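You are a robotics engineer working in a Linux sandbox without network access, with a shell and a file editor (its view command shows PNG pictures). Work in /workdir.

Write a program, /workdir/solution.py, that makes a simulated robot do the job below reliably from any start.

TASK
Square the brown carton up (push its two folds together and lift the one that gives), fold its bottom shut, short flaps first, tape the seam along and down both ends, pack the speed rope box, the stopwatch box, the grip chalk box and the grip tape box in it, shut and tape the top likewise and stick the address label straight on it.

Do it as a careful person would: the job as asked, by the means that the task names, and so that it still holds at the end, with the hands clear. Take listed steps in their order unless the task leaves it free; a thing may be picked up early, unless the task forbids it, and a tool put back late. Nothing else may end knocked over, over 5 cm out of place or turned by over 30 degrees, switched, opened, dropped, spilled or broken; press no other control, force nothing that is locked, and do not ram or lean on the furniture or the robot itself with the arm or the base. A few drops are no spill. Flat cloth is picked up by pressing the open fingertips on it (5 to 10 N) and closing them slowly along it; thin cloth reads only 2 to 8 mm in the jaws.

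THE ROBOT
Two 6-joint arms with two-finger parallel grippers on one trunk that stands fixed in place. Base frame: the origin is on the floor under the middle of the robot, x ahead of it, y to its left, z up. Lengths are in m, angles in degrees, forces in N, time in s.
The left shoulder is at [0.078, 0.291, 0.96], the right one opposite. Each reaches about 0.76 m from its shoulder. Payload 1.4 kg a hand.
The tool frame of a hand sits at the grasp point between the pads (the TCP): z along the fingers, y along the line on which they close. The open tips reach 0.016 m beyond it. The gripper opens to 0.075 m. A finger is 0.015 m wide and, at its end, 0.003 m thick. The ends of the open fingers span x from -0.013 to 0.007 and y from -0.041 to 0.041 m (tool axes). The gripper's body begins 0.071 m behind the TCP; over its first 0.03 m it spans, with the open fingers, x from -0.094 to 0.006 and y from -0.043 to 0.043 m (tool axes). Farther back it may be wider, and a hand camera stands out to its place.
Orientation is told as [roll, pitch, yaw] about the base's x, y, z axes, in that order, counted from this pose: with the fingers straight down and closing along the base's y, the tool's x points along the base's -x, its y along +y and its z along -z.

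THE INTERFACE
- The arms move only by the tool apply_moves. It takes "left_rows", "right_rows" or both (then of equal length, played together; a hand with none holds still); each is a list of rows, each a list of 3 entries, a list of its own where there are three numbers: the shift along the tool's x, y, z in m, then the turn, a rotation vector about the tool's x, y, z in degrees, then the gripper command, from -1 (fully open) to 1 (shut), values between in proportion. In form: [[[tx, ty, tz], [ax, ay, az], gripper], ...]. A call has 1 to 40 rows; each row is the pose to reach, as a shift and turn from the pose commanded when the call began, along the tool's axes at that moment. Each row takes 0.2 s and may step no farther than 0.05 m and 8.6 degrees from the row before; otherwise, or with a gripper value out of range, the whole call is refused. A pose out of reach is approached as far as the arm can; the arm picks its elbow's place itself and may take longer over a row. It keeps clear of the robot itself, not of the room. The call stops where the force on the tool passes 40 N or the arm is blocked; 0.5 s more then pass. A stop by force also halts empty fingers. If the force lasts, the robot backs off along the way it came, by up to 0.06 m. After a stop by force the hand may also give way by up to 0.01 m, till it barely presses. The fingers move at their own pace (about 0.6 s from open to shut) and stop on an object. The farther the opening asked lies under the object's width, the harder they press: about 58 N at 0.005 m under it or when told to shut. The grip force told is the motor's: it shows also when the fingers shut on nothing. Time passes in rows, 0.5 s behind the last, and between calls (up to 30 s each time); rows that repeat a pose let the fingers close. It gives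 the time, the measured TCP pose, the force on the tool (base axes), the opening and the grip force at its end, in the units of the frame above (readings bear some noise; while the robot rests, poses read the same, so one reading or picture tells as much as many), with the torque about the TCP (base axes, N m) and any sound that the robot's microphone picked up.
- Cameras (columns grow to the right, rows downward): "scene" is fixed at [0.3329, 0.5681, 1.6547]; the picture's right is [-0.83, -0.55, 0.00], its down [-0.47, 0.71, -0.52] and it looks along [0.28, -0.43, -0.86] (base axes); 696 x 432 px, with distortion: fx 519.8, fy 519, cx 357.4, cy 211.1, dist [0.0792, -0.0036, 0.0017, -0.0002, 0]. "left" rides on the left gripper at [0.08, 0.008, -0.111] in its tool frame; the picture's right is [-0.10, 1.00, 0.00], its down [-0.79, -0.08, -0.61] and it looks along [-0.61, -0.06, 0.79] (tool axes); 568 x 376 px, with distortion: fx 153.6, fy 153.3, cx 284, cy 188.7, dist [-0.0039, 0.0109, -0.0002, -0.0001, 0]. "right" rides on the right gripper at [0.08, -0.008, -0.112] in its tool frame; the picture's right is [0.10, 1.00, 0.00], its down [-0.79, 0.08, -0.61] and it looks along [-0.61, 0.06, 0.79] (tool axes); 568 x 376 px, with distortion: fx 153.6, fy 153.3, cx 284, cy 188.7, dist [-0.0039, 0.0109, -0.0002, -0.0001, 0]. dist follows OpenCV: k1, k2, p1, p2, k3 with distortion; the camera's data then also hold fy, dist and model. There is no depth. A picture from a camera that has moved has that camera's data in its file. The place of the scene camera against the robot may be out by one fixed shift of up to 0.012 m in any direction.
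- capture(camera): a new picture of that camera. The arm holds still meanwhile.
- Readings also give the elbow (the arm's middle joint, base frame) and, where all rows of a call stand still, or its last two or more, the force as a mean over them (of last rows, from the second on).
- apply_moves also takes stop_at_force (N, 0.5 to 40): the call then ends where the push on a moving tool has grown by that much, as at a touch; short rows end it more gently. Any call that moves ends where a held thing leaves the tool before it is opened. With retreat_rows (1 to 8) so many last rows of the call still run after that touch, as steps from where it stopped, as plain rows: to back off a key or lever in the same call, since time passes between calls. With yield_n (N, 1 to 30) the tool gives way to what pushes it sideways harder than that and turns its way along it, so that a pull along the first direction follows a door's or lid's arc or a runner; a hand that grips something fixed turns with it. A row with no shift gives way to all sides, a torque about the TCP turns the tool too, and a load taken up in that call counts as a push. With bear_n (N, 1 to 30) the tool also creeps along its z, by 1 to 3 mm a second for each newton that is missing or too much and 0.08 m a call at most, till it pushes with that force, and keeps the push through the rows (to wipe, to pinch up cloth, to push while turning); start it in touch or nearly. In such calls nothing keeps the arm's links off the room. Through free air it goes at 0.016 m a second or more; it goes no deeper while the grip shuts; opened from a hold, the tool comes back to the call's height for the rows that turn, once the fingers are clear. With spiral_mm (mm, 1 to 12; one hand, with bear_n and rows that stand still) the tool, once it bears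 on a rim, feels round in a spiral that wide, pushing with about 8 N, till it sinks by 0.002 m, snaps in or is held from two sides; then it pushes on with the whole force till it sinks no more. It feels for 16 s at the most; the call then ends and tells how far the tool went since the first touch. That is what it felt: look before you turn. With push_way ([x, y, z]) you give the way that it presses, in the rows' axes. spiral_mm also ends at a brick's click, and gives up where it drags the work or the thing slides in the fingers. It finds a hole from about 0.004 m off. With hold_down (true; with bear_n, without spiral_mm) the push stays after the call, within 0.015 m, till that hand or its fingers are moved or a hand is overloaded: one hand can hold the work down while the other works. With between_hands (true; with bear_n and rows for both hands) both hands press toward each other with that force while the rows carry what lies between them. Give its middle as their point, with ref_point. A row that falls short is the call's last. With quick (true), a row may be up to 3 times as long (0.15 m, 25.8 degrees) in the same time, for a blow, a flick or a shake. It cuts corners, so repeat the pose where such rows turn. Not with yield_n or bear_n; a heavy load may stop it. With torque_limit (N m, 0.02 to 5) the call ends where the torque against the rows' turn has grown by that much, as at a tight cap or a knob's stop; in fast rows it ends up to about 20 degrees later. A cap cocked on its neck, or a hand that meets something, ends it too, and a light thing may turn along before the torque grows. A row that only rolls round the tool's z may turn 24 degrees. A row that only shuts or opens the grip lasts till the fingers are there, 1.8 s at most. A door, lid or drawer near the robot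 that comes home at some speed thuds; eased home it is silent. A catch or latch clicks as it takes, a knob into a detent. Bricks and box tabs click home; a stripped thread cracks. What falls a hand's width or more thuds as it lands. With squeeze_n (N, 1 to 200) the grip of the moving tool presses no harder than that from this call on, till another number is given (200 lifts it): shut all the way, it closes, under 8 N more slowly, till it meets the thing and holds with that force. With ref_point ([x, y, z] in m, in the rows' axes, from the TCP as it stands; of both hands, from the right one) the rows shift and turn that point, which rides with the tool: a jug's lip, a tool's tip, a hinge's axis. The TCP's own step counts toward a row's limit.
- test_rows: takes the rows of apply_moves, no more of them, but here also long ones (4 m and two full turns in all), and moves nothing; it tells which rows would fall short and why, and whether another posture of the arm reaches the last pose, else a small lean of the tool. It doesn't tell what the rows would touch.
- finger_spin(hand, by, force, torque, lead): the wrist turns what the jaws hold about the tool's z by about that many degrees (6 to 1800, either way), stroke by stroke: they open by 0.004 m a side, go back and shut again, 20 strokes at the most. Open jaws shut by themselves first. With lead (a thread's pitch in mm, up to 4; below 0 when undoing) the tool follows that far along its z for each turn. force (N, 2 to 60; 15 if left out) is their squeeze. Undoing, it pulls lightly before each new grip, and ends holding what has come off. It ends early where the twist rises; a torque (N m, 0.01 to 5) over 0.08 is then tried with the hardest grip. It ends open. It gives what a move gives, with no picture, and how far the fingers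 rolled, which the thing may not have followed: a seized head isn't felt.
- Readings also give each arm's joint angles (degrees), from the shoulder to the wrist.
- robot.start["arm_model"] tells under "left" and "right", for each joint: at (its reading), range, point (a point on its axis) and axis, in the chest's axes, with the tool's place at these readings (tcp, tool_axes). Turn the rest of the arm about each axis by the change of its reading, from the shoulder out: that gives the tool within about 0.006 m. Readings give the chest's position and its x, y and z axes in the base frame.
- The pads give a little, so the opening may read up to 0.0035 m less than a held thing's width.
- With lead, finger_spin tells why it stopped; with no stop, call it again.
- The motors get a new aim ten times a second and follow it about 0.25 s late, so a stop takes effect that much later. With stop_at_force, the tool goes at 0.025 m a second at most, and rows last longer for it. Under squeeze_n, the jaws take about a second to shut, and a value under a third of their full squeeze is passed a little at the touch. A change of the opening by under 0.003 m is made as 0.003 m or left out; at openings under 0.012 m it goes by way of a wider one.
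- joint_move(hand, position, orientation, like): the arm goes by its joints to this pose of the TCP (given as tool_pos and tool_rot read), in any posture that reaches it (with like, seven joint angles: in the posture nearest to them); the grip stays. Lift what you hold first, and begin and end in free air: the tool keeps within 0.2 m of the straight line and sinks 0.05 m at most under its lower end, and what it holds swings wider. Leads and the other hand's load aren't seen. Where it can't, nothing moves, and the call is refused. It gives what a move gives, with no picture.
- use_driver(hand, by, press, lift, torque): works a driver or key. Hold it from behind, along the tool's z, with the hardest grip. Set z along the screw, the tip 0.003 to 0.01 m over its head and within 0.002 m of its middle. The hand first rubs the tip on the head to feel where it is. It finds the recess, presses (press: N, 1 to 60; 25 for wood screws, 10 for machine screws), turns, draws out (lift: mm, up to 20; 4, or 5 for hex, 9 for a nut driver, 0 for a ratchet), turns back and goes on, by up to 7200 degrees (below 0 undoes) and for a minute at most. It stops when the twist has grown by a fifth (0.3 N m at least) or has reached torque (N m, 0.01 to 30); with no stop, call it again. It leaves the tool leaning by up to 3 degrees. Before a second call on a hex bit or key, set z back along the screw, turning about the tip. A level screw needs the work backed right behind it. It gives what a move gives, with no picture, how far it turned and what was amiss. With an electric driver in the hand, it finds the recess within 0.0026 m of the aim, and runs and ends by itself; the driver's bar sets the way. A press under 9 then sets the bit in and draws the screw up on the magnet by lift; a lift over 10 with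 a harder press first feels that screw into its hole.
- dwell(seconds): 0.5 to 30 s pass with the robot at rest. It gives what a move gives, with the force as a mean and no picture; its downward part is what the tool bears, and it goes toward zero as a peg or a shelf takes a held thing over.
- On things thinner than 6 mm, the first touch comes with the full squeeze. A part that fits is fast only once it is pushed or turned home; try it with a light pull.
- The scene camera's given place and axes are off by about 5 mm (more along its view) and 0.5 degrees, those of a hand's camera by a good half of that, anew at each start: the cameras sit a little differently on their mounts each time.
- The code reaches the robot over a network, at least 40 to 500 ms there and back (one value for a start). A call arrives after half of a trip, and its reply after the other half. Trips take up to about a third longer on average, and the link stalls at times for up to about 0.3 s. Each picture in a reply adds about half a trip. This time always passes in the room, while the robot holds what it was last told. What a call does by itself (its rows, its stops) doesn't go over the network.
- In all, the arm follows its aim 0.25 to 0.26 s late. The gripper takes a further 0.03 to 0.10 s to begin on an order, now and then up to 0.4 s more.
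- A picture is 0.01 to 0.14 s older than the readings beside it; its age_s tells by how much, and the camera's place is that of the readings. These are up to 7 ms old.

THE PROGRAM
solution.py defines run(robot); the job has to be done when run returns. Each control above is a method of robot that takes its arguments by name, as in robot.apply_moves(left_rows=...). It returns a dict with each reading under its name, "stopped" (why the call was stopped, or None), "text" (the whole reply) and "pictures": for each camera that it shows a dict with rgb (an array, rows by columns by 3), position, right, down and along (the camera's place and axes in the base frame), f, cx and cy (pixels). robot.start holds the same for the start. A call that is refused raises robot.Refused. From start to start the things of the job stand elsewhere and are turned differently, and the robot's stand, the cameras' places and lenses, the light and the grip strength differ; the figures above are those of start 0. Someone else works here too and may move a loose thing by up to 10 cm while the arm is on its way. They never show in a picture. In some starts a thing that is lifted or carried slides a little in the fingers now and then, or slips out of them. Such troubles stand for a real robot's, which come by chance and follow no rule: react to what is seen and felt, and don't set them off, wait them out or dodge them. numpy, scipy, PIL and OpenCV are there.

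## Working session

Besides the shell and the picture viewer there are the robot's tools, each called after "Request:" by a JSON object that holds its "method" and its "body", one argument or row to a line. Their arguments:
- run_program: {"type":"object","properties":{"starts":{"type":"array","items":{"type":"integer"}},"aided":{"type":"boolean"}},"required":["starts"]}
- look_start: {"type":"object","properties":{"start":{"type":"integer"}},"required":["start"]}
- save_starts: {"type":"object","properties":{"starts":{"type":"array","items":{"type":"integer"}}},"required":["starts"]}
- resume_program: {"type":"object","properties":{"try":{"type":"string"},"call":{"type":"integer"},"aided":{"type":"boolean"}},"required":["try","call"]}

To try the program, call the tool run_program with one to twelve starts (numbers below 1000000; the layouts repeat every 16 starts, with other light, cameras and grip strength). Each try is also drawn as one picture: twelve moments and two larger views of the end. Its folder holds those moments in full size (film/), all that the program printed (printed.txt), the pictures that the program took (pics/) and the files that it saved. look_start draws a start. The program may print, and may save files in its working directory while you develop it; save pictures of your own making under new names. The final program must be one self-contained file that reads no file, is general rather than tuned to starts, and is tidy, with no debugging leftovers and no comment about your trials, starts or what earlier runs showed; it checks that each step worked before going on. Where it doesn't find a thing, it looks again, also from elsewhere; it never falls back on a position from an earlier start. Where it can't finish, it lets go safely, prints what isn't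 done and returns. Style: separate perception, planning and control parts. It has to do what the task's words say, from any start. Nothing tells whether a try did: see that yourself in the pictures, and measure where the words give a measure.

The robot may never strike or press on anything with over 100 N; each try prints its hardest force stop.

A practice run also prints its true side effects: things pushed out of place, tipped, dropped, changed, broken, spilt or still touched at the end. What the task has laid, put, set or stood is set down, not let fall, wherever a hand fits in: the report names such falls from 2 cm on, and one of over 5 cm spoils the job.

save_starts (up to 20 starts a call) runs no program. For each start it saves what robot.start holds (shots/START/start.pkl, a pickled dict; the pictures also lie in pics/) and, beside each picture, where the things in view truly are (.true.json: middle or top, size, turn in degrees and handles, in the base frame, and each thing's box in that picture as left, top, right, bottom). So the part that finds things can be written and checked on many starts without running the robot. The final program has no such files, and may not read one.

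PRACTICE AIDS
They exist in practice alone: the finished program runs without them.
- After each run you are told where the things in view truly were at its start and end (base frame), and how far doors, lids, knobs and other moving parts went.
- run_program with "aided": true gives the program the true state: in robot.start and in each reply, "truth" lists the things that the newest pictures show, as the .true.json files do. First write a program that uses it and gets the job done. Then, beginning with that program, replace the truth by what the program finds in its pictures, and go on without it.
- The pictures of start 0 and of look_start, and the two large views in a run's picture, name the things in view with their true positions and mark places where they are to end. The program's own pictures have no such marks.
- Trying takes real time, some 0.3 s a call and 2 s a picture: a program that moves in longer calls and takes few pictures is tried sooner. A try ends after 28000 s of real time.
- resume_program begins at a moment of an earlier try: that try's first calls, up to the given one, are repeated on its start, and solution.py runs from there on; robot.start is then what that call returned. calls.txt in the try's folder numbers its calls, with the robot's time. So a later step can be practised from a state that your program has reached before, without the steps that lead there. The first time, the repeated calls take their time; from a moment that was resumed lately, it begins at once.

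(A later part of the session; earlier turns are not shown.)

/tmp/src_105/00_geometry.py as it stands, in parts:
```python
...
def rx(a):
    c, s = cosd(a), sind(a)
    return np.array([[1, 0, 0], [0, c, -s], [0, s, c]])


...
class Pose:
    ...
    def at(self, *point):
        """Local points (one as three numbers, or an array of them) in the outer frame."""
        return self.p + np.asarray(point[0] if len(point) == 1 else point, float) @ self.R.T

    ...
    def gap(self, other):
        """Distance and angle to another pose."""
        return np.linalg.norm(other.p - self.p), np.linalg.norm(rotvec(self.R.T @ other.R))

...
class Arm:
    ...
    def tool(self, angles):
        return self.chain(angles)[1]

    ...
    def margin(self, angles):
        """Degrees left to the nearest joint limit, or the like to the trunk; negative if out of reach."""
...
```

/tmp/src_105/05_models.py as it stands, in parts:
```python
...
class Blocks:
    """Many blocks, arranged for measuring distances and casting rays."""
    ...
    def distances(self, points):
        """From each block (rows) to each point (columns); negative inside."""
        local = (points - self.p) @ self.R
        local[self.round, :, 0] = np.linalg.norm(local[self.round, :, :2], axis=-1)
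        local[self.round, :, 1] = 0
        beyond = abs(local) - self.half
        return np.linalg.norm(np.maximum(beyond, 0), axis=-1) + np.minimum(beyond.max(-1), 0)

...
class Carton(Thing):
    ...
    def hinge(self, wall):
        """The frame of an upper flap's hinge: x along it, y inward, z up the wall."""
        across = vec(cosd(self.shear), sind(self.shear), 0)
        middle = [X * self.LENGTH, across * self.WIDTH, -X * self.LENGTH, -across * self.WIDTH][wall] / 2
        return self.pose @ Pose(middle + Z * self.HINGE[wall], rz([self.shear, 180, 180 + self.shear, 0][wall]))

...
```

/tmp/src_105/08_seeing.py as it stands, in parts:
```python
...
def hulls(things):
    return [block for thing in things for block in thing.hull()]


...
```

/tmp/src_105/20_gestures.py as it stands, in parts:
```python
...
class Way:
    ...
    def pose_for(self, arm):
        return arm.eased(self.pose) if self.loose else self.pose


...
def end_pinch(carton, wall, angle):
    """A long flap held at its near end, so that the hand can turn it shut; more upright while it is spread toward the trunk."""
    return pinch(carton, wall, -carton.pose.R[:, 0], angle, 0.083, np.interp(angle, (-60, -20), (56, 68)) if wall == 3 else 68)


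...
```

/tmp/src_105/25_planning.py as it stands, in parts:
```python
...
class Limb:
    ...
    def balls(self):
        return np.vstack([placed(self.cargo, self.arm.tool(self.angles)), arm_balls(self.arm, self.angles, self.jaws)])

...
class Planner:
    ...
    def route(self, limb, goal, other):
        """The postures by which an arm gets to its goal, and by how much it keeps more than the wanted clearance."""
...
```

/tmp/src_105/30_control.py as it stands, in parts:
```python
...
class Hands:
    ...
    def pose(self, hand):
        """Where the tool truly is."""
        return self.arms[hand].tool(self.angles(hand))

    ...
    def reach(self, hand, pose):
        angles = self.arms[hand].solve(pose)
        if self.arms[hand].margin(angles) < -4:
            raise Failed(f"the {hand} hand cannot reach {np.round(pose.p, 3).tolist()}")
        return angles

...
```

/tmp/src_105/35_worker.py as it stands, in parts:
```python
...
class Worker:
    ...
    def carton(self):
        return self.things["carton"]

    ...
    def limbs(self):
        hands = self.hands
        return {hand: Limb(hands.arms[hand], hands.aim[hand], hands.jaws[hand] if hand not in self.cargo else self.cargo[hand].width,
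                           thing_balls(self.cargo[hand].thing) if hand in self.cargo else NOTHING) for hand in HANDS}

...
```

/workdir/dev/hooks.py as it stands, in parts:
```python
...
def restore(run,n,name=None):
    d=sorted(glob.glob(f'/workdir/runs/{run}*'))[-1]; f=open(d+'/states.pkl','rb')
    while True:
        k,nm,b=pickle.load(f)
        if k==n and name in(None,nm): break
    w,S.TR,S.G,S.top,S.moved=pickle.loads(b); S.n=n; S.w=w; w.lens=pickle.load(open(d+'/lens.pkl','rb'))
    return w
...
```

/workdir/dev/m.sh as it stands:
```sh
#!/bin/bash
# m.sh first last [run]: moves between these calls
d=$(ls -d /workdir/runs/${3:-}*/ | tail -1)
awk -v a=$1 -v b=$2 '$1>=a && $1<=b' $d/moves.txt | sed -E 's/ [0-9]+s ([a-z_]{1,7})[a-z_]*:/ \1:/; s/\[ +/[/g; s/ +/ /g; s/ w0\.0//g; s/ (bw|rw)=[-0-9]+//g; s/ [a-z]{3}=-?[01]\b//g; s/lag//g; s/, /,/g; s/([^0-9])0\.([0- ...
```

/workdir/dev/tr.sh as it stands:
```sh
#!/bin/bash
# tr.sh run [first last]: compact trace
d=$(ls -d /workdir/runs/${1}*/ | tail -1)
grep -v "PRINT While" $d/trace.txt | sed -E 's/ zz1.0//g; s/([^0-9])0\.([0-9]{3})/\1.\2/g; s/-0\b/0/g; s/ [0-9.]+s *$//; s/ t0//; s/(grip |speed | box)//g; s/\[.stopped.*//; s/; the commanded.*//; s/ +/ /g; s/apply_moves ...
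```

```bash
cd /workdir/dev; sed -n 530,644p src/40_skills.py; sed -n 800,870p src/40_skills.py; cat src/60_job.py
```

```text
    worker.look("tape gun", hands=["right"], views=[worker.picture("right")])


def shift_gun(worker, place, what):
    def there():
        gun = worker.things["tape gun"]
        return gun is not None and gun.pose.gap(place.pose)[0] < 0.015 and gun.pose.gap(place.pose)[1] < 8

    def act():
        take_gun(worker, GUN_CARRYING_GRASP)
        put_gun(worker, place)

    worker.until(there, act, what, 4)


def gun_needs(gun):
    grasps = (GUN_CARRYING_GRASP, GUN_TAPING_GRASP, GUN_TAPING_GRASP @ Pose(-0.09 * Z))
    return [gun], [{"right": Way(gun.pose @ grasp, GUN_JAWS)} for grasp in grasps]


def lay_gun_ready(worker):
    """Turns the gun on the table, so that the hand can take it the other way round."""
    gun, planner = worker.things["tape gun"], worker.planner
    if planner.merit("tape gun", gun, gun_needs) < 0.5:
        wish = gun.put(max(min(gun.pose.p[0], 0.46), mat_front(worker) + 0.08), min(gun.pose.p[1], mat_right(worker) - 0.14), 58)
        shift_gun(worker, planner.station("tape gun", wish, gun_needs, (0, -6, 6, -12, 12)), "lay the tape gun ready")


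def bring_flaps_together(worker):
    """Flaps that stand too far apart for the left hand's span are brought down one after the other."""
    hands, carton = worker.hands, worker.carton
    start, push = carton.upper[1] - 3, long_flap_pushes(carton)["right"]
    turn_long_flap(worker, 3)
    worker.go(right=push.way(57, gap=0.05))
    take_over_flap(worker, push)
    worker.things["carton"] = carton.folded({3: 90})
    worker.go(left=astride(carton, start, True) + (0.04 * Z + 0.01 * carton.pose.R[:, 1]))
    hands.move("left", astride(carton, start, True) + 0.008 * carton.pose.R[:, 1], speed=0.05)
    hands.move("left", *[astride(carton, angle, True, 7.0 * (angle - start) / (90 - start)) for angle in np.linspace(start, 90, 8)],
               speed=0.04, rest=2)
    hands.follow(left=[Way(push=holding_down(carton))], right=[Way(push=FREE)], rest=2)
    hands.move("right", push.way(90, gap=0.05) + 0.03 * Z, speed=0.08)


def press_flaps_together(worker):
    hands, carton = worker.hands, worker.carton
    start = min(np.mean(carton.upper[1::2]), 80) - 3
    worker.go(left=astride(carton, start) + 0.04 * Z)
    hands.move("left", astride(carton, start) + 0.005 * Z, speed=0.05)
    stages = ((45, 0.15), (55, 0.3), (65, 0.55), (75, 0.75), (85, 0.9), (90, 1))
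    hands.move("left", *[astride(carton, max(angle, start)).pushing(share * holding_down(carton)) for angle, share in stages],
               speed=0.04, rest=3)


def hold_flaps_shut(worker):
    (press_flaps_together if min(worker.carton.upper[1::2]) > 40 else bring_flaps_together)(worker)
    if worker.hands.lag("left")[2] < -0.012:
        raise Failed("the long flaps did not go down")
    worker.look("carton", worker.carton.folded(SHUT_FLAPS))


def run_gun_along(worker):
    """The tape rips as it unrolls, about once in 27 mm, and snaps when it is cut. Returns whether it was laid in one piece."""
    hands, carton = worker.hands, worker.carton

    def play(force, *stages):
        hands.heard.clear()
        for rows in stages:
            hands.together(*taping.moments(rows, Way(push=force)), speed=0.04, rest=2)
        return [sound for sound in hands.heard if sound in ("rip", "snap")]

    worker.go(right=Taping(carton, worker.cargo["right"].grasp).way(*Taping.APPROACH[0]))
    taping = Taping(carton, worker.check_cargo("right", [worker.picture(hand) for hand in HANDS]))
    if play(holding_down(carton), Taping.APPROACH, *[[row] for row in Taping.FIRST_WALL[:-3]], Taping.FIRST_WALL[-3:])[-1:] != ["rip"]:
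        raise Failed("the tape did not stick")
    sounds = play(holding_down(carton), Taping.FIRST_HALF)
    over, beside = hands.target("left"), steadying(carton)
    hands.move("left", Way(push=FREE), over + carton.pose.R @ (-0.015, 0, 0.02), Way(over + carton.pose.R @ (-0.028, 0.05, 0.025), SHUT),
               beside + 0.025 * Z, speed=0.08)
    hands.move("left", beside.pushing(FREE), beside, speed=0.05, rest=2)
    sounds += play(beside.push, Taping.SECOND_HALF, Taping.LAST_WALL[:3], Taping.LAST_WALL[3:])
    for row in Taping.CUT:
        if "snap" in play(beside.push, [row]):
            break
    play(beside.push, Taping.leaving(row[2]))
    hands.move("left", Way(push=FREE), beside + 0.06 * Z)
    return sounds[:7] == ["rip"] * 7


def tape_seam(worker):
    taped = []

    def act():
        if "right" in worker.cargo:
            put_gun(worker, worker.cargo["right"].origin)
        bring(worker, sealing_place(worker), taping_needs, slide_by_the_sides, (0, -5, 5, -10, 10), -0.4)
        lay_gun_ready(worker)
        worker.park("right")
        hold_flaps_shut(worker)
        take_gun(worker, GUN_TAPING_GRASP)
        worker.hands.shift("right", 0.06 * Z, rest=2)
        in_one_piece = run_gun_along(worker)
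        worker.park("left")
        put_gun(worker, worker.cargo["right"].origin)
        taped.append(worker.sees_tape() and in_one_piece)

    worker.until(lambda: any(taped), act, "tape the seam")
    worker.things["carton"] = worker.carton.folded(SHUT_FLAPS).but(taped=True)


def return_gun(worker):
    shift_gun(worker, worker.first_seen["tape gun"], "put the tape gun back")


# =====================================================================================
# =====================================================================================

def label_taking(label):
    """The right hand at the label that stands out of the feeder, and on its way back."""
    stages = ((0, 0), (0.02, 0.003), (0.05, 0.008), (0.09, 0.02))
    return [Way(label.pose @ label_grasp(25) + label.pose.R @ (-far, 0, high), SHUT) for far, high in stages]


def labelling_needs(worker, carton):
    place, taking = label_place(carton), [{"right": way} for way in label_taking(worker.things["label feeder"].label())]
    laying = {"right": Way(place @ label_grasp(35), SHUT), "left": label_press(place)}
    return [carton], [laying, side_hold(carton)], worker.planner.room_for([], taking)


def take_label(worker):
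    hands, back = worker.hands, -worker.things["label feeder"].pose.R[:, 0]
    worker.go(right=Way(label_taking(worker.things["label feeder"].label())[0].pose, 0.03) + (0.05 * back + 0.06 * Z))
    label = worker.confirm("label feeder", "right").label()
    at, *away = label_taking(label)
    worker.descend("right", at.pose, 0.04 * back)
    worker.cargo["right"] = Cargo("address label", label, label_grasp(0), hands.grip("right", 15))
    hands.move("right", *away, speed=0.03, rest=2)
    if lies_there(label, [worker.picture("right")], worker.things["label feeder"].blocks()[:1]):
        worker.release("right", None)
        raise Failed("the label stayed on the feeder")


def lay_label(worker):
    """The left fingertip tacks the label's free end down before the jaws let go."""
    hands, tilt = worker.hands, label_grasp(35) @ label_grasp(0).inverse()
    shown, views = Label(label_shown(worker.carton)), []
    worker.go(right=Way(shown.pose @ worker.cargo["right"].grasp, loose=True))
    for _ in range(2):
        views.append(worker.view("left", np.vstack([shown.corners()] * 4 + [worker.carton.corners()[:32]]), [], views, shown.pose.R[:, 2]))
    place = label_place(worker.look("carton", hands=["left"], views=views))
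    pose = place @ tilt @ worker.check_cargo("right", views) + 0.008 * Z
    worker.go(right=Way(pose + 0.045 * Z, loose=True))
    worker.go(left=label_press(place) + (0.05 * Z + 0.06 * Y))
    worker.descend("right", pose, 0.035 * Z)
    hands.move("left", label_press(place) + 0.02 * Z, label_press(place), Way(push=-5 * Z), speed=0.05, rest=3)
    worker.release("right", Label(place))
    hands.set_jaws("right", 0.012)
    hands.move("right", pose - 0.03 * place.R[:, 0], speed=0.03)
    hands.shift("right", 0.08 * Z - 0.03 * Y)
    worker.park("right")


def press_label(worker):
    hands, place = worker.hands, worker.things["address label"].pose
    if hands.target("left").gap(label_press(place).pose)[0] > 0.03:
        worker.go(left=label_press(place) + 0.04 * Z)
    for x, y in ((0, 0), (-0.028, 0.015), (-0.028, -0.015), (0.03, -0.015), (0.03, 0.015)):
        hands.move("left", Way(push=FREE), Way(hands.target("left")) + 0.012 * Z, label_press(place, x, y) + 0.012 * Z,
                   label_press(place, x, y), Way(push=-5 * Z), speed=0.05, rest=2)
    hands.move("left", Way(push=FREE), label_press(place) + 0.07 * Z)
    return worker.look("address label")


def stick_label(worker):
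    pressed = []

    def laid():
        label = worker.things.get("address label")
        return label is not None and worker.carton.surrounds(label.pose.p) and label.pose.p[2] > worker.carton.pose.p[2] + 0.04

    wish = worker.carton.put(*worker.carton.pose.p[:2], 0)
    bring(worker, wish, functools.partial(labelling_needs, worker), slide_by_the_sides, (0, -10, 10, -20, 20), 0.8)
    worker.until(laid, lambda: (lay_label if worker.cargo else take_label)(worker), "lay the label on", 6)
    worker.until(lambda: pressed, lambda: pressed.append(press_label(worker)), "press the label down", 2)
    if abs(wrap(pressed[0].pose.yaw - worker.carton.heading, 180)) > 6:
        raise Failed("the label is not straight")


# =====================================================================================
# The job as a whole
# =====================================================================================

STEPS = (("finding the things", Worker.survey), ("squaring the carton up", square_up), ("folding the bottom shut", fold_bottom),
         ("taping the bottom", tape_seam), ("turning the carton over", turn_over), ("packing the boxes", pack),
         ("folding the top shut", fold_top), ("taping the top", tape_seam), ("putting the tape gun back", return_gun),
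         ("sticking the label on", stick_label))


def run(robot):
    worker = Worker(robot)
    for k, (_, step) in enumerate(STEPS):
        try:
            step(worker)
        except Exception as trouble:
            print(f"Stopped: {trouble}. Not done: {', '.join(what for what, _ in STEPS[k:])}.")
            break
    worker.finish()
```

```bash
cd /workdir/dev; for k in 16 17 18 19 21 23; do echo == $k; ./tr.sh 105_start$k | grep -E "FAILED|!!" | grep -v "heard: \(rip\|snap\)" | grep -v "slipped off the folds" | cut -c1-140; done; grep -h "out of reach" ../runs/105_start17/trace.txt | grep '!!' | cut -c1-400
```

```text
== 16
 371 FAILED in ferry: the fingers did not get hold of the rope
 382 FAILED in ferry: the rope has been moved
== 17
 !! 92 apply_moves stopped in row 19 (right hand): the held thing left the tool
 94 FAILED in overbend_folds: stopped in row 19 (right hand): the held thing left the tool
 !! 354 ['left hand out of reach, approached as far as the arm can: row 11 (row 11: the arm would meet the other arm; short by .033 m and 1.
 356 FAILED in spread_long_flaps: a pose was out of reach
 564 FAILED in ferry: the right hand cannot reach [.368, .107, .744]
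 !! 787 apply_moves stopped in row 7 (right hand): the held thing left the tool
 789 FAILED in lay_label: stopped in row 7 (right hand): the held thing left the tool
== 18
 !! 96 apply_moves stopped in row 4 (right hand): the force on the tool passed its limit at 40 N (the readings are from after the stop)
 98 FAILED in break_open: stopped in row 4 (right hand): the force on the tool passed its limit at 40 N (the readings are from after the sto
 492 FAILED in ferry: the tape has been moved
 574 FAILED in ferry: the stopwatch has been moved
 673 FAILED in turn_long_flap: the fingers did not get hold of the flap
 673 FAILED in bring_flaps_together: the fingers did not get hold of the flap
 673 FAILED in hold_flaps_shut: the fingers did not get hold of the flap
== 19
 !! 219 apply_moves stopped in row 6 (right hand): the held thing left the tool
 221 FAILED in put_gun: stopped in row 6 (right hand): the held thing left the tool
== 21
 577 FAILED in ferry: the left hand cannot reach [.557, .319, 0.75]
== 23
 449 FAILED in ferry: the fingers met something
 520 FAILED in ferry: the fingers did not get hold of the stopwatch
 530 FAILED in ferry: the stopwatch has been moved
 !! 709 apply_moves stopped in row 11 (right hand): the arm was blocked (hand on something outside)
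 711 FAILED in slide_by_the_sides: stopped in row 11 (right hand): the arm was blocked (hand on something outside)
   !! 354 apply_moves None ['left hand out of reach, approached as far as the arm can: row 11 (row 11: the arm would meet the other arm; short by 0.033 m and 1.0 degrees)', 'the right forearm leant on something, up to 5 N']
```

```bash
cd /workdir/dev; echo 17a; ./tr.sh 105_start17 340 385 | cut -c1-130; ./m.sh 345 356 105_start17 | cut -c1-140; echo 17b; ./tr.sh 105_start17 548 575| cut -c1-130; echo 17c;  ./tr.sh 105_start17 765 830| cut -c1-130; ./m.sh 783 800 105_start17 | cut -c1-140
```

```text
17a
 ~342 carton 2v (.444,-.093,.826) y-2 zz0.0 sh91 up[90 90 90 90] sup0.56 ERR -1,4,1 y0.8 sh1 up[0 0 0 0]
 342 812s tumble_once
 ~353 carton 2v (.433,-.099,.772) y-179 zz-1.0 sh90 up[90 90 90 90] sup0.61 ERR 2,1,0 y0.5 sh0 up[0 0 0 0]
 353 847s spread_long_flaps
 !! 354 ['left hand out of reach, approached as far as the arm can: row 11 (row 11: the arm would meet the other arm; short by .03
 356 FAILED in spread_long_flaps: a pose was out of reach
 356 853s recover
 ~366 carton 2v (.432,-.099,.772) y0 sh90 up[-1 -1 1 0] sup0.60 ERR 0,1,0 y0.0 sh0 up[-1 -1 -1 -1]
 366 874s spread_long_flaps
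 ~383 carton 2v (.431,-.099,.772) y0 sh90 up[-1 -65 1 -68] sup0.63 ERR 0,1,0 y0.1 sh0 up[-1 0 0 0]
383 908s pack
 383 908s tow (.420,-.260,.772) y0 sh90 up[-1 -65 1 -68]
345 take_by:87 l [1 0 -1] F[1 -2 -1] r [0 1 -1] F[0 0 0] | [.446,-.162,.825] y90 t90 bbf=90 fbf=90 lbf=90 lw=90 rbf=90
346 take_by:88 l [4 3 -1] F[1 -10 -1] r [3 -1 0] F[2 10 -1] | [.445,-.158,.826] y97 t90 bbf=90 fbf=90 lbf=90 lw=90 rbf=90
347 tumble_:675 l [1 0 0] F[0 -9 0] r [3 0 -1] F[0 9 -1] | [.434,-.165,.79] y-178 t90 bbf=90 fbf=90 lbf=90 lw=90 rbf=90
348 leave_t:93 l [3 0 3] F[0 1 1] r [3 1 2] F[0 0 1] | [.435,-.165,.772] y-178 t90 bbf=90 fbf=90 lbf=90 lw=90 rbf=90
349 leave_t:94 l [1 -1 4] F[0 0 0] r [4 0 2] F[0 0 0] | [.435,-.165,.772] y-178 t90 bbf=90 fbf=90 lw=90
351 tumble_:678 l [2 -1 -1] F[0 0 -1] | [.435,-.165,.772] y-178 t90 fbf=90 lbf=90 lw=90 rbf=90
352 tumble_:678 r [4 -2 4] F[0 0 1] | [.435,-.165,.772] y-178 t90 bbf=90 fbf=90 rbf=90
354 spread_:684 l [-16 -34 -4] F[-2 -2 3] | [.435,-.165,.772] y-178 t90
17b
 ~558 carton 2v (.417,-.258,.772) y0 sh90 up[-3 -66 -4 -66] sup0.43 ERR 2,2,0 y0.0 sh0 up[-3 0 -2 3]
 ~558 judge_inside 
 rope (-.011,.050,-.025) y1 ERR 1,-1,0 y0.2 (-.012,.051,-.025) y0
 chalk (.067,-.024,-.025) y-90 ERR 0,0,0 y2.3 (.067,-.024,-.025) y-93
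 tape (-.069,-.028,-.026) y-87 ERR 1,0,0 y0.1 (-.070,-.028,-.026) y-87
 558 1351s take_box stopwatch
 558 1351s hand_over stopwatch
 558 1351s shift_box stopwatch 8
 558 1351s ferry stopwatch (.380,-.023,.736) y0
 ~561 stopwatch 1v (.368,.107,.734) y101 sup0.54 ERR 4,0,0 y0.3
 564 FAILED in ferry: the right hand cannot reach [.368, .107, .744]
 564 1366s recover
 ~575 carton 2v (.416,-.260,.772) y0 sh91 up[-1 -65 -2 -66] sup0.60 ERR 1,0,0 y0.1 sh0 up[-1 0 -1 3]
 575 1388s ferry stopwatch (.380,-.025,.736) y0
17c
 ~768 carton 2v (.489,-.069,.772) y2 sh90 up[90 90 90 90] sup0.62 ERR 1,0,0 y0.1 sh0 up[0 0 0 0]
 768 1898s take_label
 ~770 label feeder 1v (.711,-.397,.756) y-8 sup0.25 ERR -4,-5,0 y0.3
 777 1920s lay_label
 ~783 carton 2v (.489,-.065,.772) y2 sh90 up[90 90 90 90] sup0.66 ERR 1,3,0 y0.3 sh0 up[0 0 0 0]
 ~783 cargo address label moved [-8. 0. 1.] [ 0. -5. 0.] sup0.42 ERR(tool) [-1. -3. -4.] tilt 56 mine 53
 !! 787 apply_moves stopped in row 7 (right hand): the held thing left the tool
 789 FAILED in lay_label: stopped in row 7 (right hand): the held thing left the tool
 789 1947s recover
 ~798 carton 3v (.452,-.071,.772) y0 sh90 up[90 90 90 90] sup0.58 ERR 0,1,0 y0.3 sh0 up[0 0 0 0]
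 798 1962s lay_label
 ~803 carton 2v (.451,-.070,.772) y-1 sh90 up[90 90 90 90] sup0.66 ERR -1,2,0 y0.3 sh0 up[0 0 0 0]
 ~803 cargo address label moved [3. 0. 2.] [0. 3. 0.] sup0.54 ERR(tool) [-2. -3. -2.] tilt 54 mine 52
 815 2004s press_label
 ~825 address label 2v (.451,-.107,.822) y-3 sup0.73 ERR 0,-1,0 y0.4
825 2036s finish
784 lay_lab:836 r [3 4 4] F[0 0 0] w.6 | label[.485,-.096,.849] y-87.0 t40 [.493,-.132,.772] y-176 t90 btf=90 ftf=90 ltf=90 lw=90 rtf=90
785 lay_lab:837 l [4 4 6] F[0 1 2] | label[.485,-.095,.85] y-87.0 t41 [.493,-.132,.772] y-176 t90 btf=90 ftf=90 ltf=90 lw=90 rtf=90
786 lay_lab:838 r [-1 0 -1] F[0 0 0] w.6 | label[.49,-.091,.847] y-88.0 t37 [.493,-.132,.772] y-176 t90 btf=90 ftf=90 ltf=90 lw=90 rtf=90
787 lay_lab:838 r [-1 2 -2] F[0 0 0] w.6 | label[.493,-.093,.83] y-87.0 t0 [.494,-.132,.772] y-176 t90 btf=90 ftf=90 ltf=90 lw=90 rtf=90
790 stick_l:867 l [0 0 0] F[0 0 0] | [.494,-.132,.772] y-176 t90 btf=90 ftf=90 ltf=90 lw=90 rtf=90
791 stick_l:867 l [1 -1 6] F[0 0 1] | [.494,-.132,.772] y-176 t90 btf=90 ftf=90 ltf=90 rtf=90
792 stick_l:867 r [0 0 0] F[0 0 0] w.6 | [.494,-.132,.772] y-176 t90 btf=90 ftf=90 ltf=90 rtf=90
793 stick_l:867 r [2 2 6] F[1 0 0] w.1 | [.453,-.137,.772] y-179 t90 btf=90 ftf=90 ltf=90 lw=90 rtf=90
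794 stick_l:867 l [-2 1 1] F[-1 0 1] | [.453,-.137,.772] y-179 t90 btf=90 ftf=90 ltf=90 lw=90 rtf=90
797 stick_l:867 l [1 -3 7] F[0 0 1] | [.453,-.137,.772] y-179 t90 btf=90 ftf=90 ltf=90 lw=90 rtf=90
799 lay_lab:831 r [0 -1 1] F[1 0 0] w.1 | label[.457,-.102,.911] y-69.0 t54 [.453,-.137,.772] y-179 t90 btf=90 ftf=90 ltf=90 lw=90 rtf=90
800 lay_lab:833 l [1 -1 5] F[0 0 1] | [.453,-.137,.772] y-179 t90 btf=90 ftf=90 ltf=90 lw=90 rtf=90
```

```bash
cd /workdir/dev; echo 18; ./tr.sh 105_start18 655 700 | cut -c1-130; ./m.sh 668 674 105_start18 | cut -c1-150; echo 21; ./tr.sh 105_start21 570 590| cut -c1-130; echo 23;  ./tr.sh 105_start23 440 460| cut -c1-130; ./tr.sh 105_start23 700 745| cut -c1-130; ./m.sh 704 712 105_start23 | cut -c1-140
```

```text
18
 660 1606s take_over_flap
 ~669 carton 2v (.485,-.072,.772) y-34 sh90 up[85 30 84 -65] sup0.49 ERR -1,0,0 y0.3 sh0 up[1 -1 -1 0]
669 1630s tape_seam
 669 1630s lay_gun_ready
 670 1636s hold_flaps_shut
 670 1636s bring_flaps_together
 670 1636s turn_long_flap 3
 673 FAILED in turn_long_flap: the fingers did not get hold of the flap
 673 FAILED in bring_flaps_together: the fingers did not get hold of the flap
 673 FAILED in hold_flaps_shut: the fingers did not get hold of the flap
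 673 1649s recover
 ~681 carton 2v (.471,-.082,.772) y-38 sh90 up[85 29 88 -63] sup0.55 ERR -1,0,0 y0.3 sh0 up[1 -1 3 2]
 681 1666s lay_gun_ready
 682 1673s hold_flaps_shut
 682 1673s bring_flaps_together
 682 1673s turn_long_flap 3
 690 1704s take_over_flap
668 look_at:324 r [0 0 0] F[-1 0 1] | [.444,-.135,.772] y145 t90 btf=31 ftf=-64 ltf=84 lw=90 rtf=85
670 act:627 r [5 4 -1] F[1 1 0] | [.444,-.135,.772] y145 t90 btf=31 ftf=-64 ltf=84 lw=90 rtf=85
671 turn_lo:411 l [3 0 2] F[1 0 -1] w49.8 | [.423,-.145,.772] y142 t90 btf=31 ftf=-83 ltf=84 rtf=85
672 turn_lo:411 l [2 7 -8] F[1 1 -2] w49.8 | [.424,-.143,.772] y141 t90 btf=30 ftf=-91 ltf=84 rtf=85
673 turn_lo:411 l [-1 5 -6] F[-1 1 -2] | [.425,-.142,.772] y141 t90 btf=30 ftf=-74 ltf=84 rtf=85
674 tape_se:636 l [-1 4 -6] F[-1 1 -2] | [.425,-.142,.772] y141 t90 btf=30 ftf=-74 ltf=84 rtf=85
21
 ~572 carton 2v (.417,-.172,.772) y0 sh90 up[-2 -63 -2 -62] sup0.64 ERR 1,1,0 y0.1 sh0 up[-2 -1 -1 2]
 ~572 judge_inside 
 rope (-.012,.050,-.025) y0 ERR 1,-1,0 y0.3 (-.013,.051,-.025) y0
 chalk (.036,-.023,-.025) y-90 ERR 1,-1,0 y0.1 (.035,-.023,-.025) y-90
 572 1298s take_box tape
 572 1298s hand_over tape
 572 1298s shift_box tape 8
 572 1298s ferry tape (.380,.063,.739) y0
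 ~574 tape 1v (.557,.319,.737) y36 sup0.73 ERR 3,0,0 y0.6
 577 FAILED in ferry: the left hand cannot reach [.557, .319, 0.75]
 577 1309s recover
 ~586 carton 2v (.415,-.173,.772) y0 sh90 up[-1 -63 -1 -64] sup0.64 ERR -1,0,0 y0.4 sh0 up[-1 -1 -1 0]
 586 1325s ferry tape (.380,.062,.739) y0
 ~588 tape 1v (.555,.319,.737) y36 sup0.76 ERR 1,1,0 y0.7
23
 ~444 carton 2v (.417,-.171,.772) y1 sh90 up[-3 -69 -2 -65] sup0.59 ERR 1,1,0 y0.0 sh0 up[-3 0 -1 3]
 ~444 judge_inside 
 rope (-.009,.050,-.025) y0 ERR 2,-1,0 y0.2 (-.011,.051,-.025) y0
 chalk (.036,-.022,-.025) y-91 ERR 2,-1,0 y0.1 (.034,-.021,-.025) y-91
 444 1082s take_box tape
 444 1082s hand_over tape
 444 1082s shift_box tape 8
 444 1082s ferry tape (.380,.064,.739) y0
 ~446 tape 1v (.595,.328,.737) y78 sup0.64 ERR 3,4,0 y0.1
 449 FAILED in ferry: the fingers met something
 449 1094s recover
 ~459 carton 2v (.415,-.172,.772) y1 sh90 up[-1 -69 -1 -69] sup0.61 ERR -1,0,0 y0.6 sh0 up[-1 -1 0 -1]
 459 1112s ferry tape (.380,.063,.739) y0
 ~705 tape gun 1v (.510,-.471,.749) y0 sup0.30 ERR 2,1,0 y0.3
705 1752s stick_label
 705 1752s slide_by_the_sides (.458,-.033,.772) y0 sh90 up[90 90 90 90]
 !! 709 apply_moves stopped in row 11 (right hand): the arm was blocked (hand on something outside)
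 711 FAILED in slide_by_the_sides: stopped in row 11 (right hand): the arm was blocked (hand on something outside)
 711 1767s recover
 ~717 carton 2v (.489,-.078,.772) y-41 sh90 up[90 90 90 90] sup0.55 ERR 1,2,0 y0.1 sh0 up[0 0 0 0]
 717 1775s slide_by_the_sides (.458,-.033,.772) y0 sh90 up[90 90 90 90]
 ~726 carton 2v (.460,-.034,.772) y3 sh90 up[90 90 90 90] sup0.63 ERR -1,0,0 y0.3 sh0 up[0 0 0 0]
 726 1795s take_label
 ~728 label feeder 1v (.660,-.297,.756) y-14 sup0.30 ERR -3,-1,0 y0.5
 733 1814s lay_label
 ~739 carton 2v (.460,-.031,.772) y2 sh90 up[90 90 90 90] sup0.61 ERR 0,3,0 y0.7 sh0 up[0 0 0 0]
 ~739 cargo address label moved [-3. 0. 3.] [ 0. -3. 0.] sup0.34 ERR(tool) [0. -1. -4.] tilt 56 mine 53
704 put_gun:529 r [4 -2 4] F[0 0 1] w59.8 | [.443,-.134,.772] y141 t90 btf=90 ftf=90 ltf=90 rtf=90
706 take_by:86 l [8 -6 11] F[1 -2 0] w.9 | [.443,-.134,.772] y141 t90 btf=90 ftf=90 ltf=90 rtf=90
707 take_by:86 r [-2 -1 -2] F[0 0 0] | [.443,-.134,.772] y141 t90 btf=90 ftf=90 ltf=90 lw=90 rtf=90
708 take_by:87 l [-1 0 2] F[-1 0 0] w.9 r [0 0 -2] F[3 1 -3] | [.443,-.134,.772] y141 t90 btf=90 ftf=90 ltf=90 rtf=90
709 take_by:88 l [0 -4 11] F[-6 -7 1] w.7 r [4 5 3] F[8 8 -2] | [.442,-.134,.772] y140 t90 btf=90 ftf=90 ltf=90 rtf=90
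712 bring:33 l [-1 0 0] F[0 0 0] w.9 | [.442,-.134,.772] y140 t90 btf=90 ftf=90 ltf=90 rtf=90
```

```bash
cd /workdir/dev; cat > an_rt.py <<'E'
from hooks import *
w=restore('105_start18',670,'turn_long_flap')
H=w.hands; P=w.planner; carton=w.carton; wall=3; start=carton.upper[3]
outward = carton.hinge(wall).R @ rx(-start) @ Z
way=Way(end_pinch(carton,wall,start),0.05)+0.045*outward
goal=H.reach('left',way.pose_for(H.arms['left']))
L=w.limbs(); r=L['left']; print(np.round(r.angles),r.jaws,np.round(goal),way.pose.gap(way.pose_for(H.arms['left'])))
ob=Blocks(hulls([w.carton]))
path,slack=P.route(r,goal,L['right']); print(np.round(path),slack)
q0=r.angles
for q1 in path:
    for q in np.linspace(q0,q1,12):
        b=r.at(q).balls(); d=(ob.distances(b[:,:3])-b[:,3]).min(0); i=d.argmin()
        print(np.round(r.arm.tool(q).p,3),round(d[i]*1e3),i,np.round(b[i],3),round(r.arm.margin(q)))
    q0=q1
E
python an_rt.py; sed -n '/^class Arm/,/^class [B-Z]/p' src/00_geometry.py
```

```text
[-15.  10.  85.  65.  90.  -0.] 0.012 [ 78.  57.  78.   0. 160. -25.] (np.float64(0.0), np.float64(0.0))
[[  0.   5.  70.  60.  90.   0.]
 [ 78.  57.  78.   0. 160. -25.]] 0.0024033058434053305
[0.404 0.394 1.02 ] 380 22 [0.395 0.347 1.105 0.018] 23
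[0.412 0.387 1.03 ] 379 22 [0.399 0.339 1.114 0.018] 23
[0.42  0.38  1.041] 378 22 [0.402 0.332 1.124 0.018] 24
[0.427 0.372 1.051] 377 8 [0.432 0.364 1.053 0.009] 24
[0.433 0.364 1.062] 375 8 [0.438 0.356 1.064 0.009] 25
[0.439 0.356 1.074] 374 8 [0.444 0.347 1.076 0.009] 25
[0.445 0.347 1.085] 372 8 [0.449 0.339 1.087 0.009] 26
[0.449 0.338 1.097] 371 7 [0.457 0.332 1.087 0.005] 26
[0.453 0.329 1.109] 371 7 [0.461 0.323 1.1   0.005] 27
[0.457 0.32  1.121] 371 7 [0.465 0.313 1.112 0.005] 27
[0.46  0.311 1.134] 371 7 [0.468 0.304 1.125 0.005] 28
[0.462 0.301 1.146] 373 7 [0.471 0.294 1.138 0.005] 28
[0.462 0.301 1.146] 373 7 [0.471 0.294 1.138 0.005] 28
[0.493 0.267 1.123] 337 7 [0.501 0.26  1.113 0.005] 33
[0.517 0.226 1.098] 297 8 [0.518 0.217 1.099 0.009] 39
[0.532 0.18  1.073] 248 22 [0.465 0.131 1.123 0.018] 44
[0.539 0.129 1.047] 200 22 [0.466 0.081 1.09  0.018] 50
[0.535 0.077 1.02 ] 155 22 [0.458 0.03  1.056 0.018] 54
[0.522 0.025 0.994] 108 8 [0.521 0.016 0.991 0.009] 48
[ 0.499 -0.024  0.967] 66 7 [ 0.507 -0.028  0.956  0.005] 41
[ 0.466 -0.07   0.94 ] 58 7 [ 0.474 -0.073  0.93   0.005] 35
[ 0.425 -0.109  0.914] 45 22 [ 0.332 -0.141  0.916  0.018] 29
[ 0.376 -0.14   0.888] 22 9 [ 0.357 -0.154  0.888  0.013] 21
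[ 0.323 -0.163  0.862] 14 7 [ 0.333 -0.166  0.853  0.005] 1
class Arm:
    """Kinematics of one arm, with its calibration. Joint vectors are in degrees: true angles, or readings of them."""

    LOW = vec(-148, -88, 17, -88, 2, -118)
    HIGH = vec(173, 118, 175, 88, 178, 118)
    UPPER, FORE, WRIST = 0.264, vec(-0.06, 0, 0.245), 0.074
    TOOL = vec(0.044, 0, 0.1663)
    FLEX = vec(0.035, 0.035, 0.04, 0.55, 0.7, 0.5)  # degrees for each N m that the motors do not notice

    def __init__(self, name):
        self.name = name
        self.side = SIDE[name]
        self.base = self.nominal_base = Pose((0.06, -0.3 * self.side, 0.96))
        self.offsets = np.zeros(6)
        self.mount = self.nominal_mount = None

    def chain(self, angles, base=None):
        """Shoulder, elbow and the two wrist points, and the tool's pose."""
        s, base = self.side, base or self.base
        R = base.R @ rz(s * angles[0])
        shoulder = base.p + 0.02 * R[:, 0]
        R = R @ ry(angles[1])
        elbow = shoulder + self.UPPER * R[:, 2]
        R = R @ ry(angles[2])
        wrist = elbow + R @ self.FORE
        R = R @ ry(angles[3])
        cuff = wrist + self.WRIST * R[:, 2]
        R = R @ rx(s * (angles[4] - 90)) @ rz(s * angles[5])
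        return np.array([shoulder, elbow, wrist, cuff]), Pose(cuff + R @ self.TOOL, R)

    def tool(self, angles):
        return self.chain(angles)[1]

    def nominal(self, readings):
        """The pose that the robot tells at these readings."""
        return self.chain(readings, self.nominal_base)[1]

    def solve(self, pose):
        """The angles of the elbow-up posture at this pose, or None if it is too far."""
        s = self.side
        w = self.base.local(pose.p - pose.R @ self.TOOL)
        turn = atand(w[1], w[0])
        M = rz(-turn) @ self.base.R.T @ pose.R
        swing, pitch = atand(-M[1, 2], math.hypot(M[0, 2], M[2, 2])), atand(M[0, 2], M[2, 2])
        N = (ry(pitch) @ rx(swing)).T @ M
        r = math.hypot(w[0], w[1]) - 0.02 - self.WRIST * sind(pitch)
        z = w[2] - self.WRIST * cosd(pitch)
        fore = math.hypot(*self.FORE)
        c = (r * r + z * z - self.UPPER ** 2 - fore ** 2) / (2 * self.UPPER * fore)
        if abs(c) > 1:
            return None
        bend = math.degrees(math.acos(c))
        lift = atand(r, z) - atand(fore * sind(bend), self.UPPER + fore * cosd(bend))
        elbow = bend - atand(self.FORE[0], self.FORE[2])
        return vec(s * turn, lift, elbow, wrap(pitch - lift - elbow), 90 + s * swing, s * atand(N[1, 0], N[0, 0]))

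    def jacobian(self, angles):
        """Motion of the tool (linear, angular) for a radian of each joint."""
        (shoulder, elbow, wrist, cuff), tool = self.chain(angles)
        pitch = self.base.R @ rz(self.side * angles[0])[:, 1]
        swing = np.cross(pitch, unit(cuff - wrist))
        points = np.array([self.base.p, shoulder, elbow, wrist, cuff, cuff])
        turns = np.array([self.side * Z, pitch, pitch, pitch, self.side * swing, self.side * tool.R[:, 2]])
        return np.hstack([np.cross(turns, tool.p - points), turns]).T

    def weight(self, angles):
        """The torques with which the motors bear the arm itself."""
        joints, tool = self.chain(angles)
        points = np.vstack([(joints[1:] + joints[:-1]) / 2, joints[3], tool.at(-0.035, 0, -0.1)])
        wrenches = vec(11.8, 8.8, 4.4, 3.4, 7.4)[:, None] * np.hstack([np.tile(Z, (5, 1)), np.cross(points - tool.p, Z)])
        return np.r_[0, np.triu(self.jacobian(angles).T[1:] @ wrenches.T).sum(1)]

    def margin(self, angles):
        """Degrees left to the nearest joint limit, or the like to the trunk; negative if out of reach."""
        if angles is None:
            return -99.0
        readings = angles - self.offsets
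        joints, tool = self.chain(readings, self.nominal_base)
        points = np.vstack([joints[2:], tool.at([(0.08, 0, -0.125), (-0.06, 0.03, -0.09), (-0.06, -0.03, -0.09)])])
        points[:, 1] = abs(points[:, 1])
        trunk = np.linalg.norm(np.maximum(points - (0.103, 0.267, 0.83), 0), axis=1) - (0.11, 0.101, 0.085, 0.115, 0.115)
        return min((readings - self.LOW).min(), (self.HIGH - readings).min(), 300 * trunk.min())

    def reaches(self, pose):
        return self.margin(self.solve(pose))

    def eased(self, pose, margin=3.0):
        """The pose, leaning about the fingertips toward the shoulder as little as it takes to be within reach."""
        across, tips = unit(np.cross(pose.p - self.base.p, Z)), pose.at(TIP)
        for lean in range(0, 41, 2):
            R = rotation(lean * across) @ pose.R
            if self.reaches(Pose(tips - R @ TIP, R)) >= margin:
                return Pose(tips - R @ TIP, R)
        return pose


class Camera:
```

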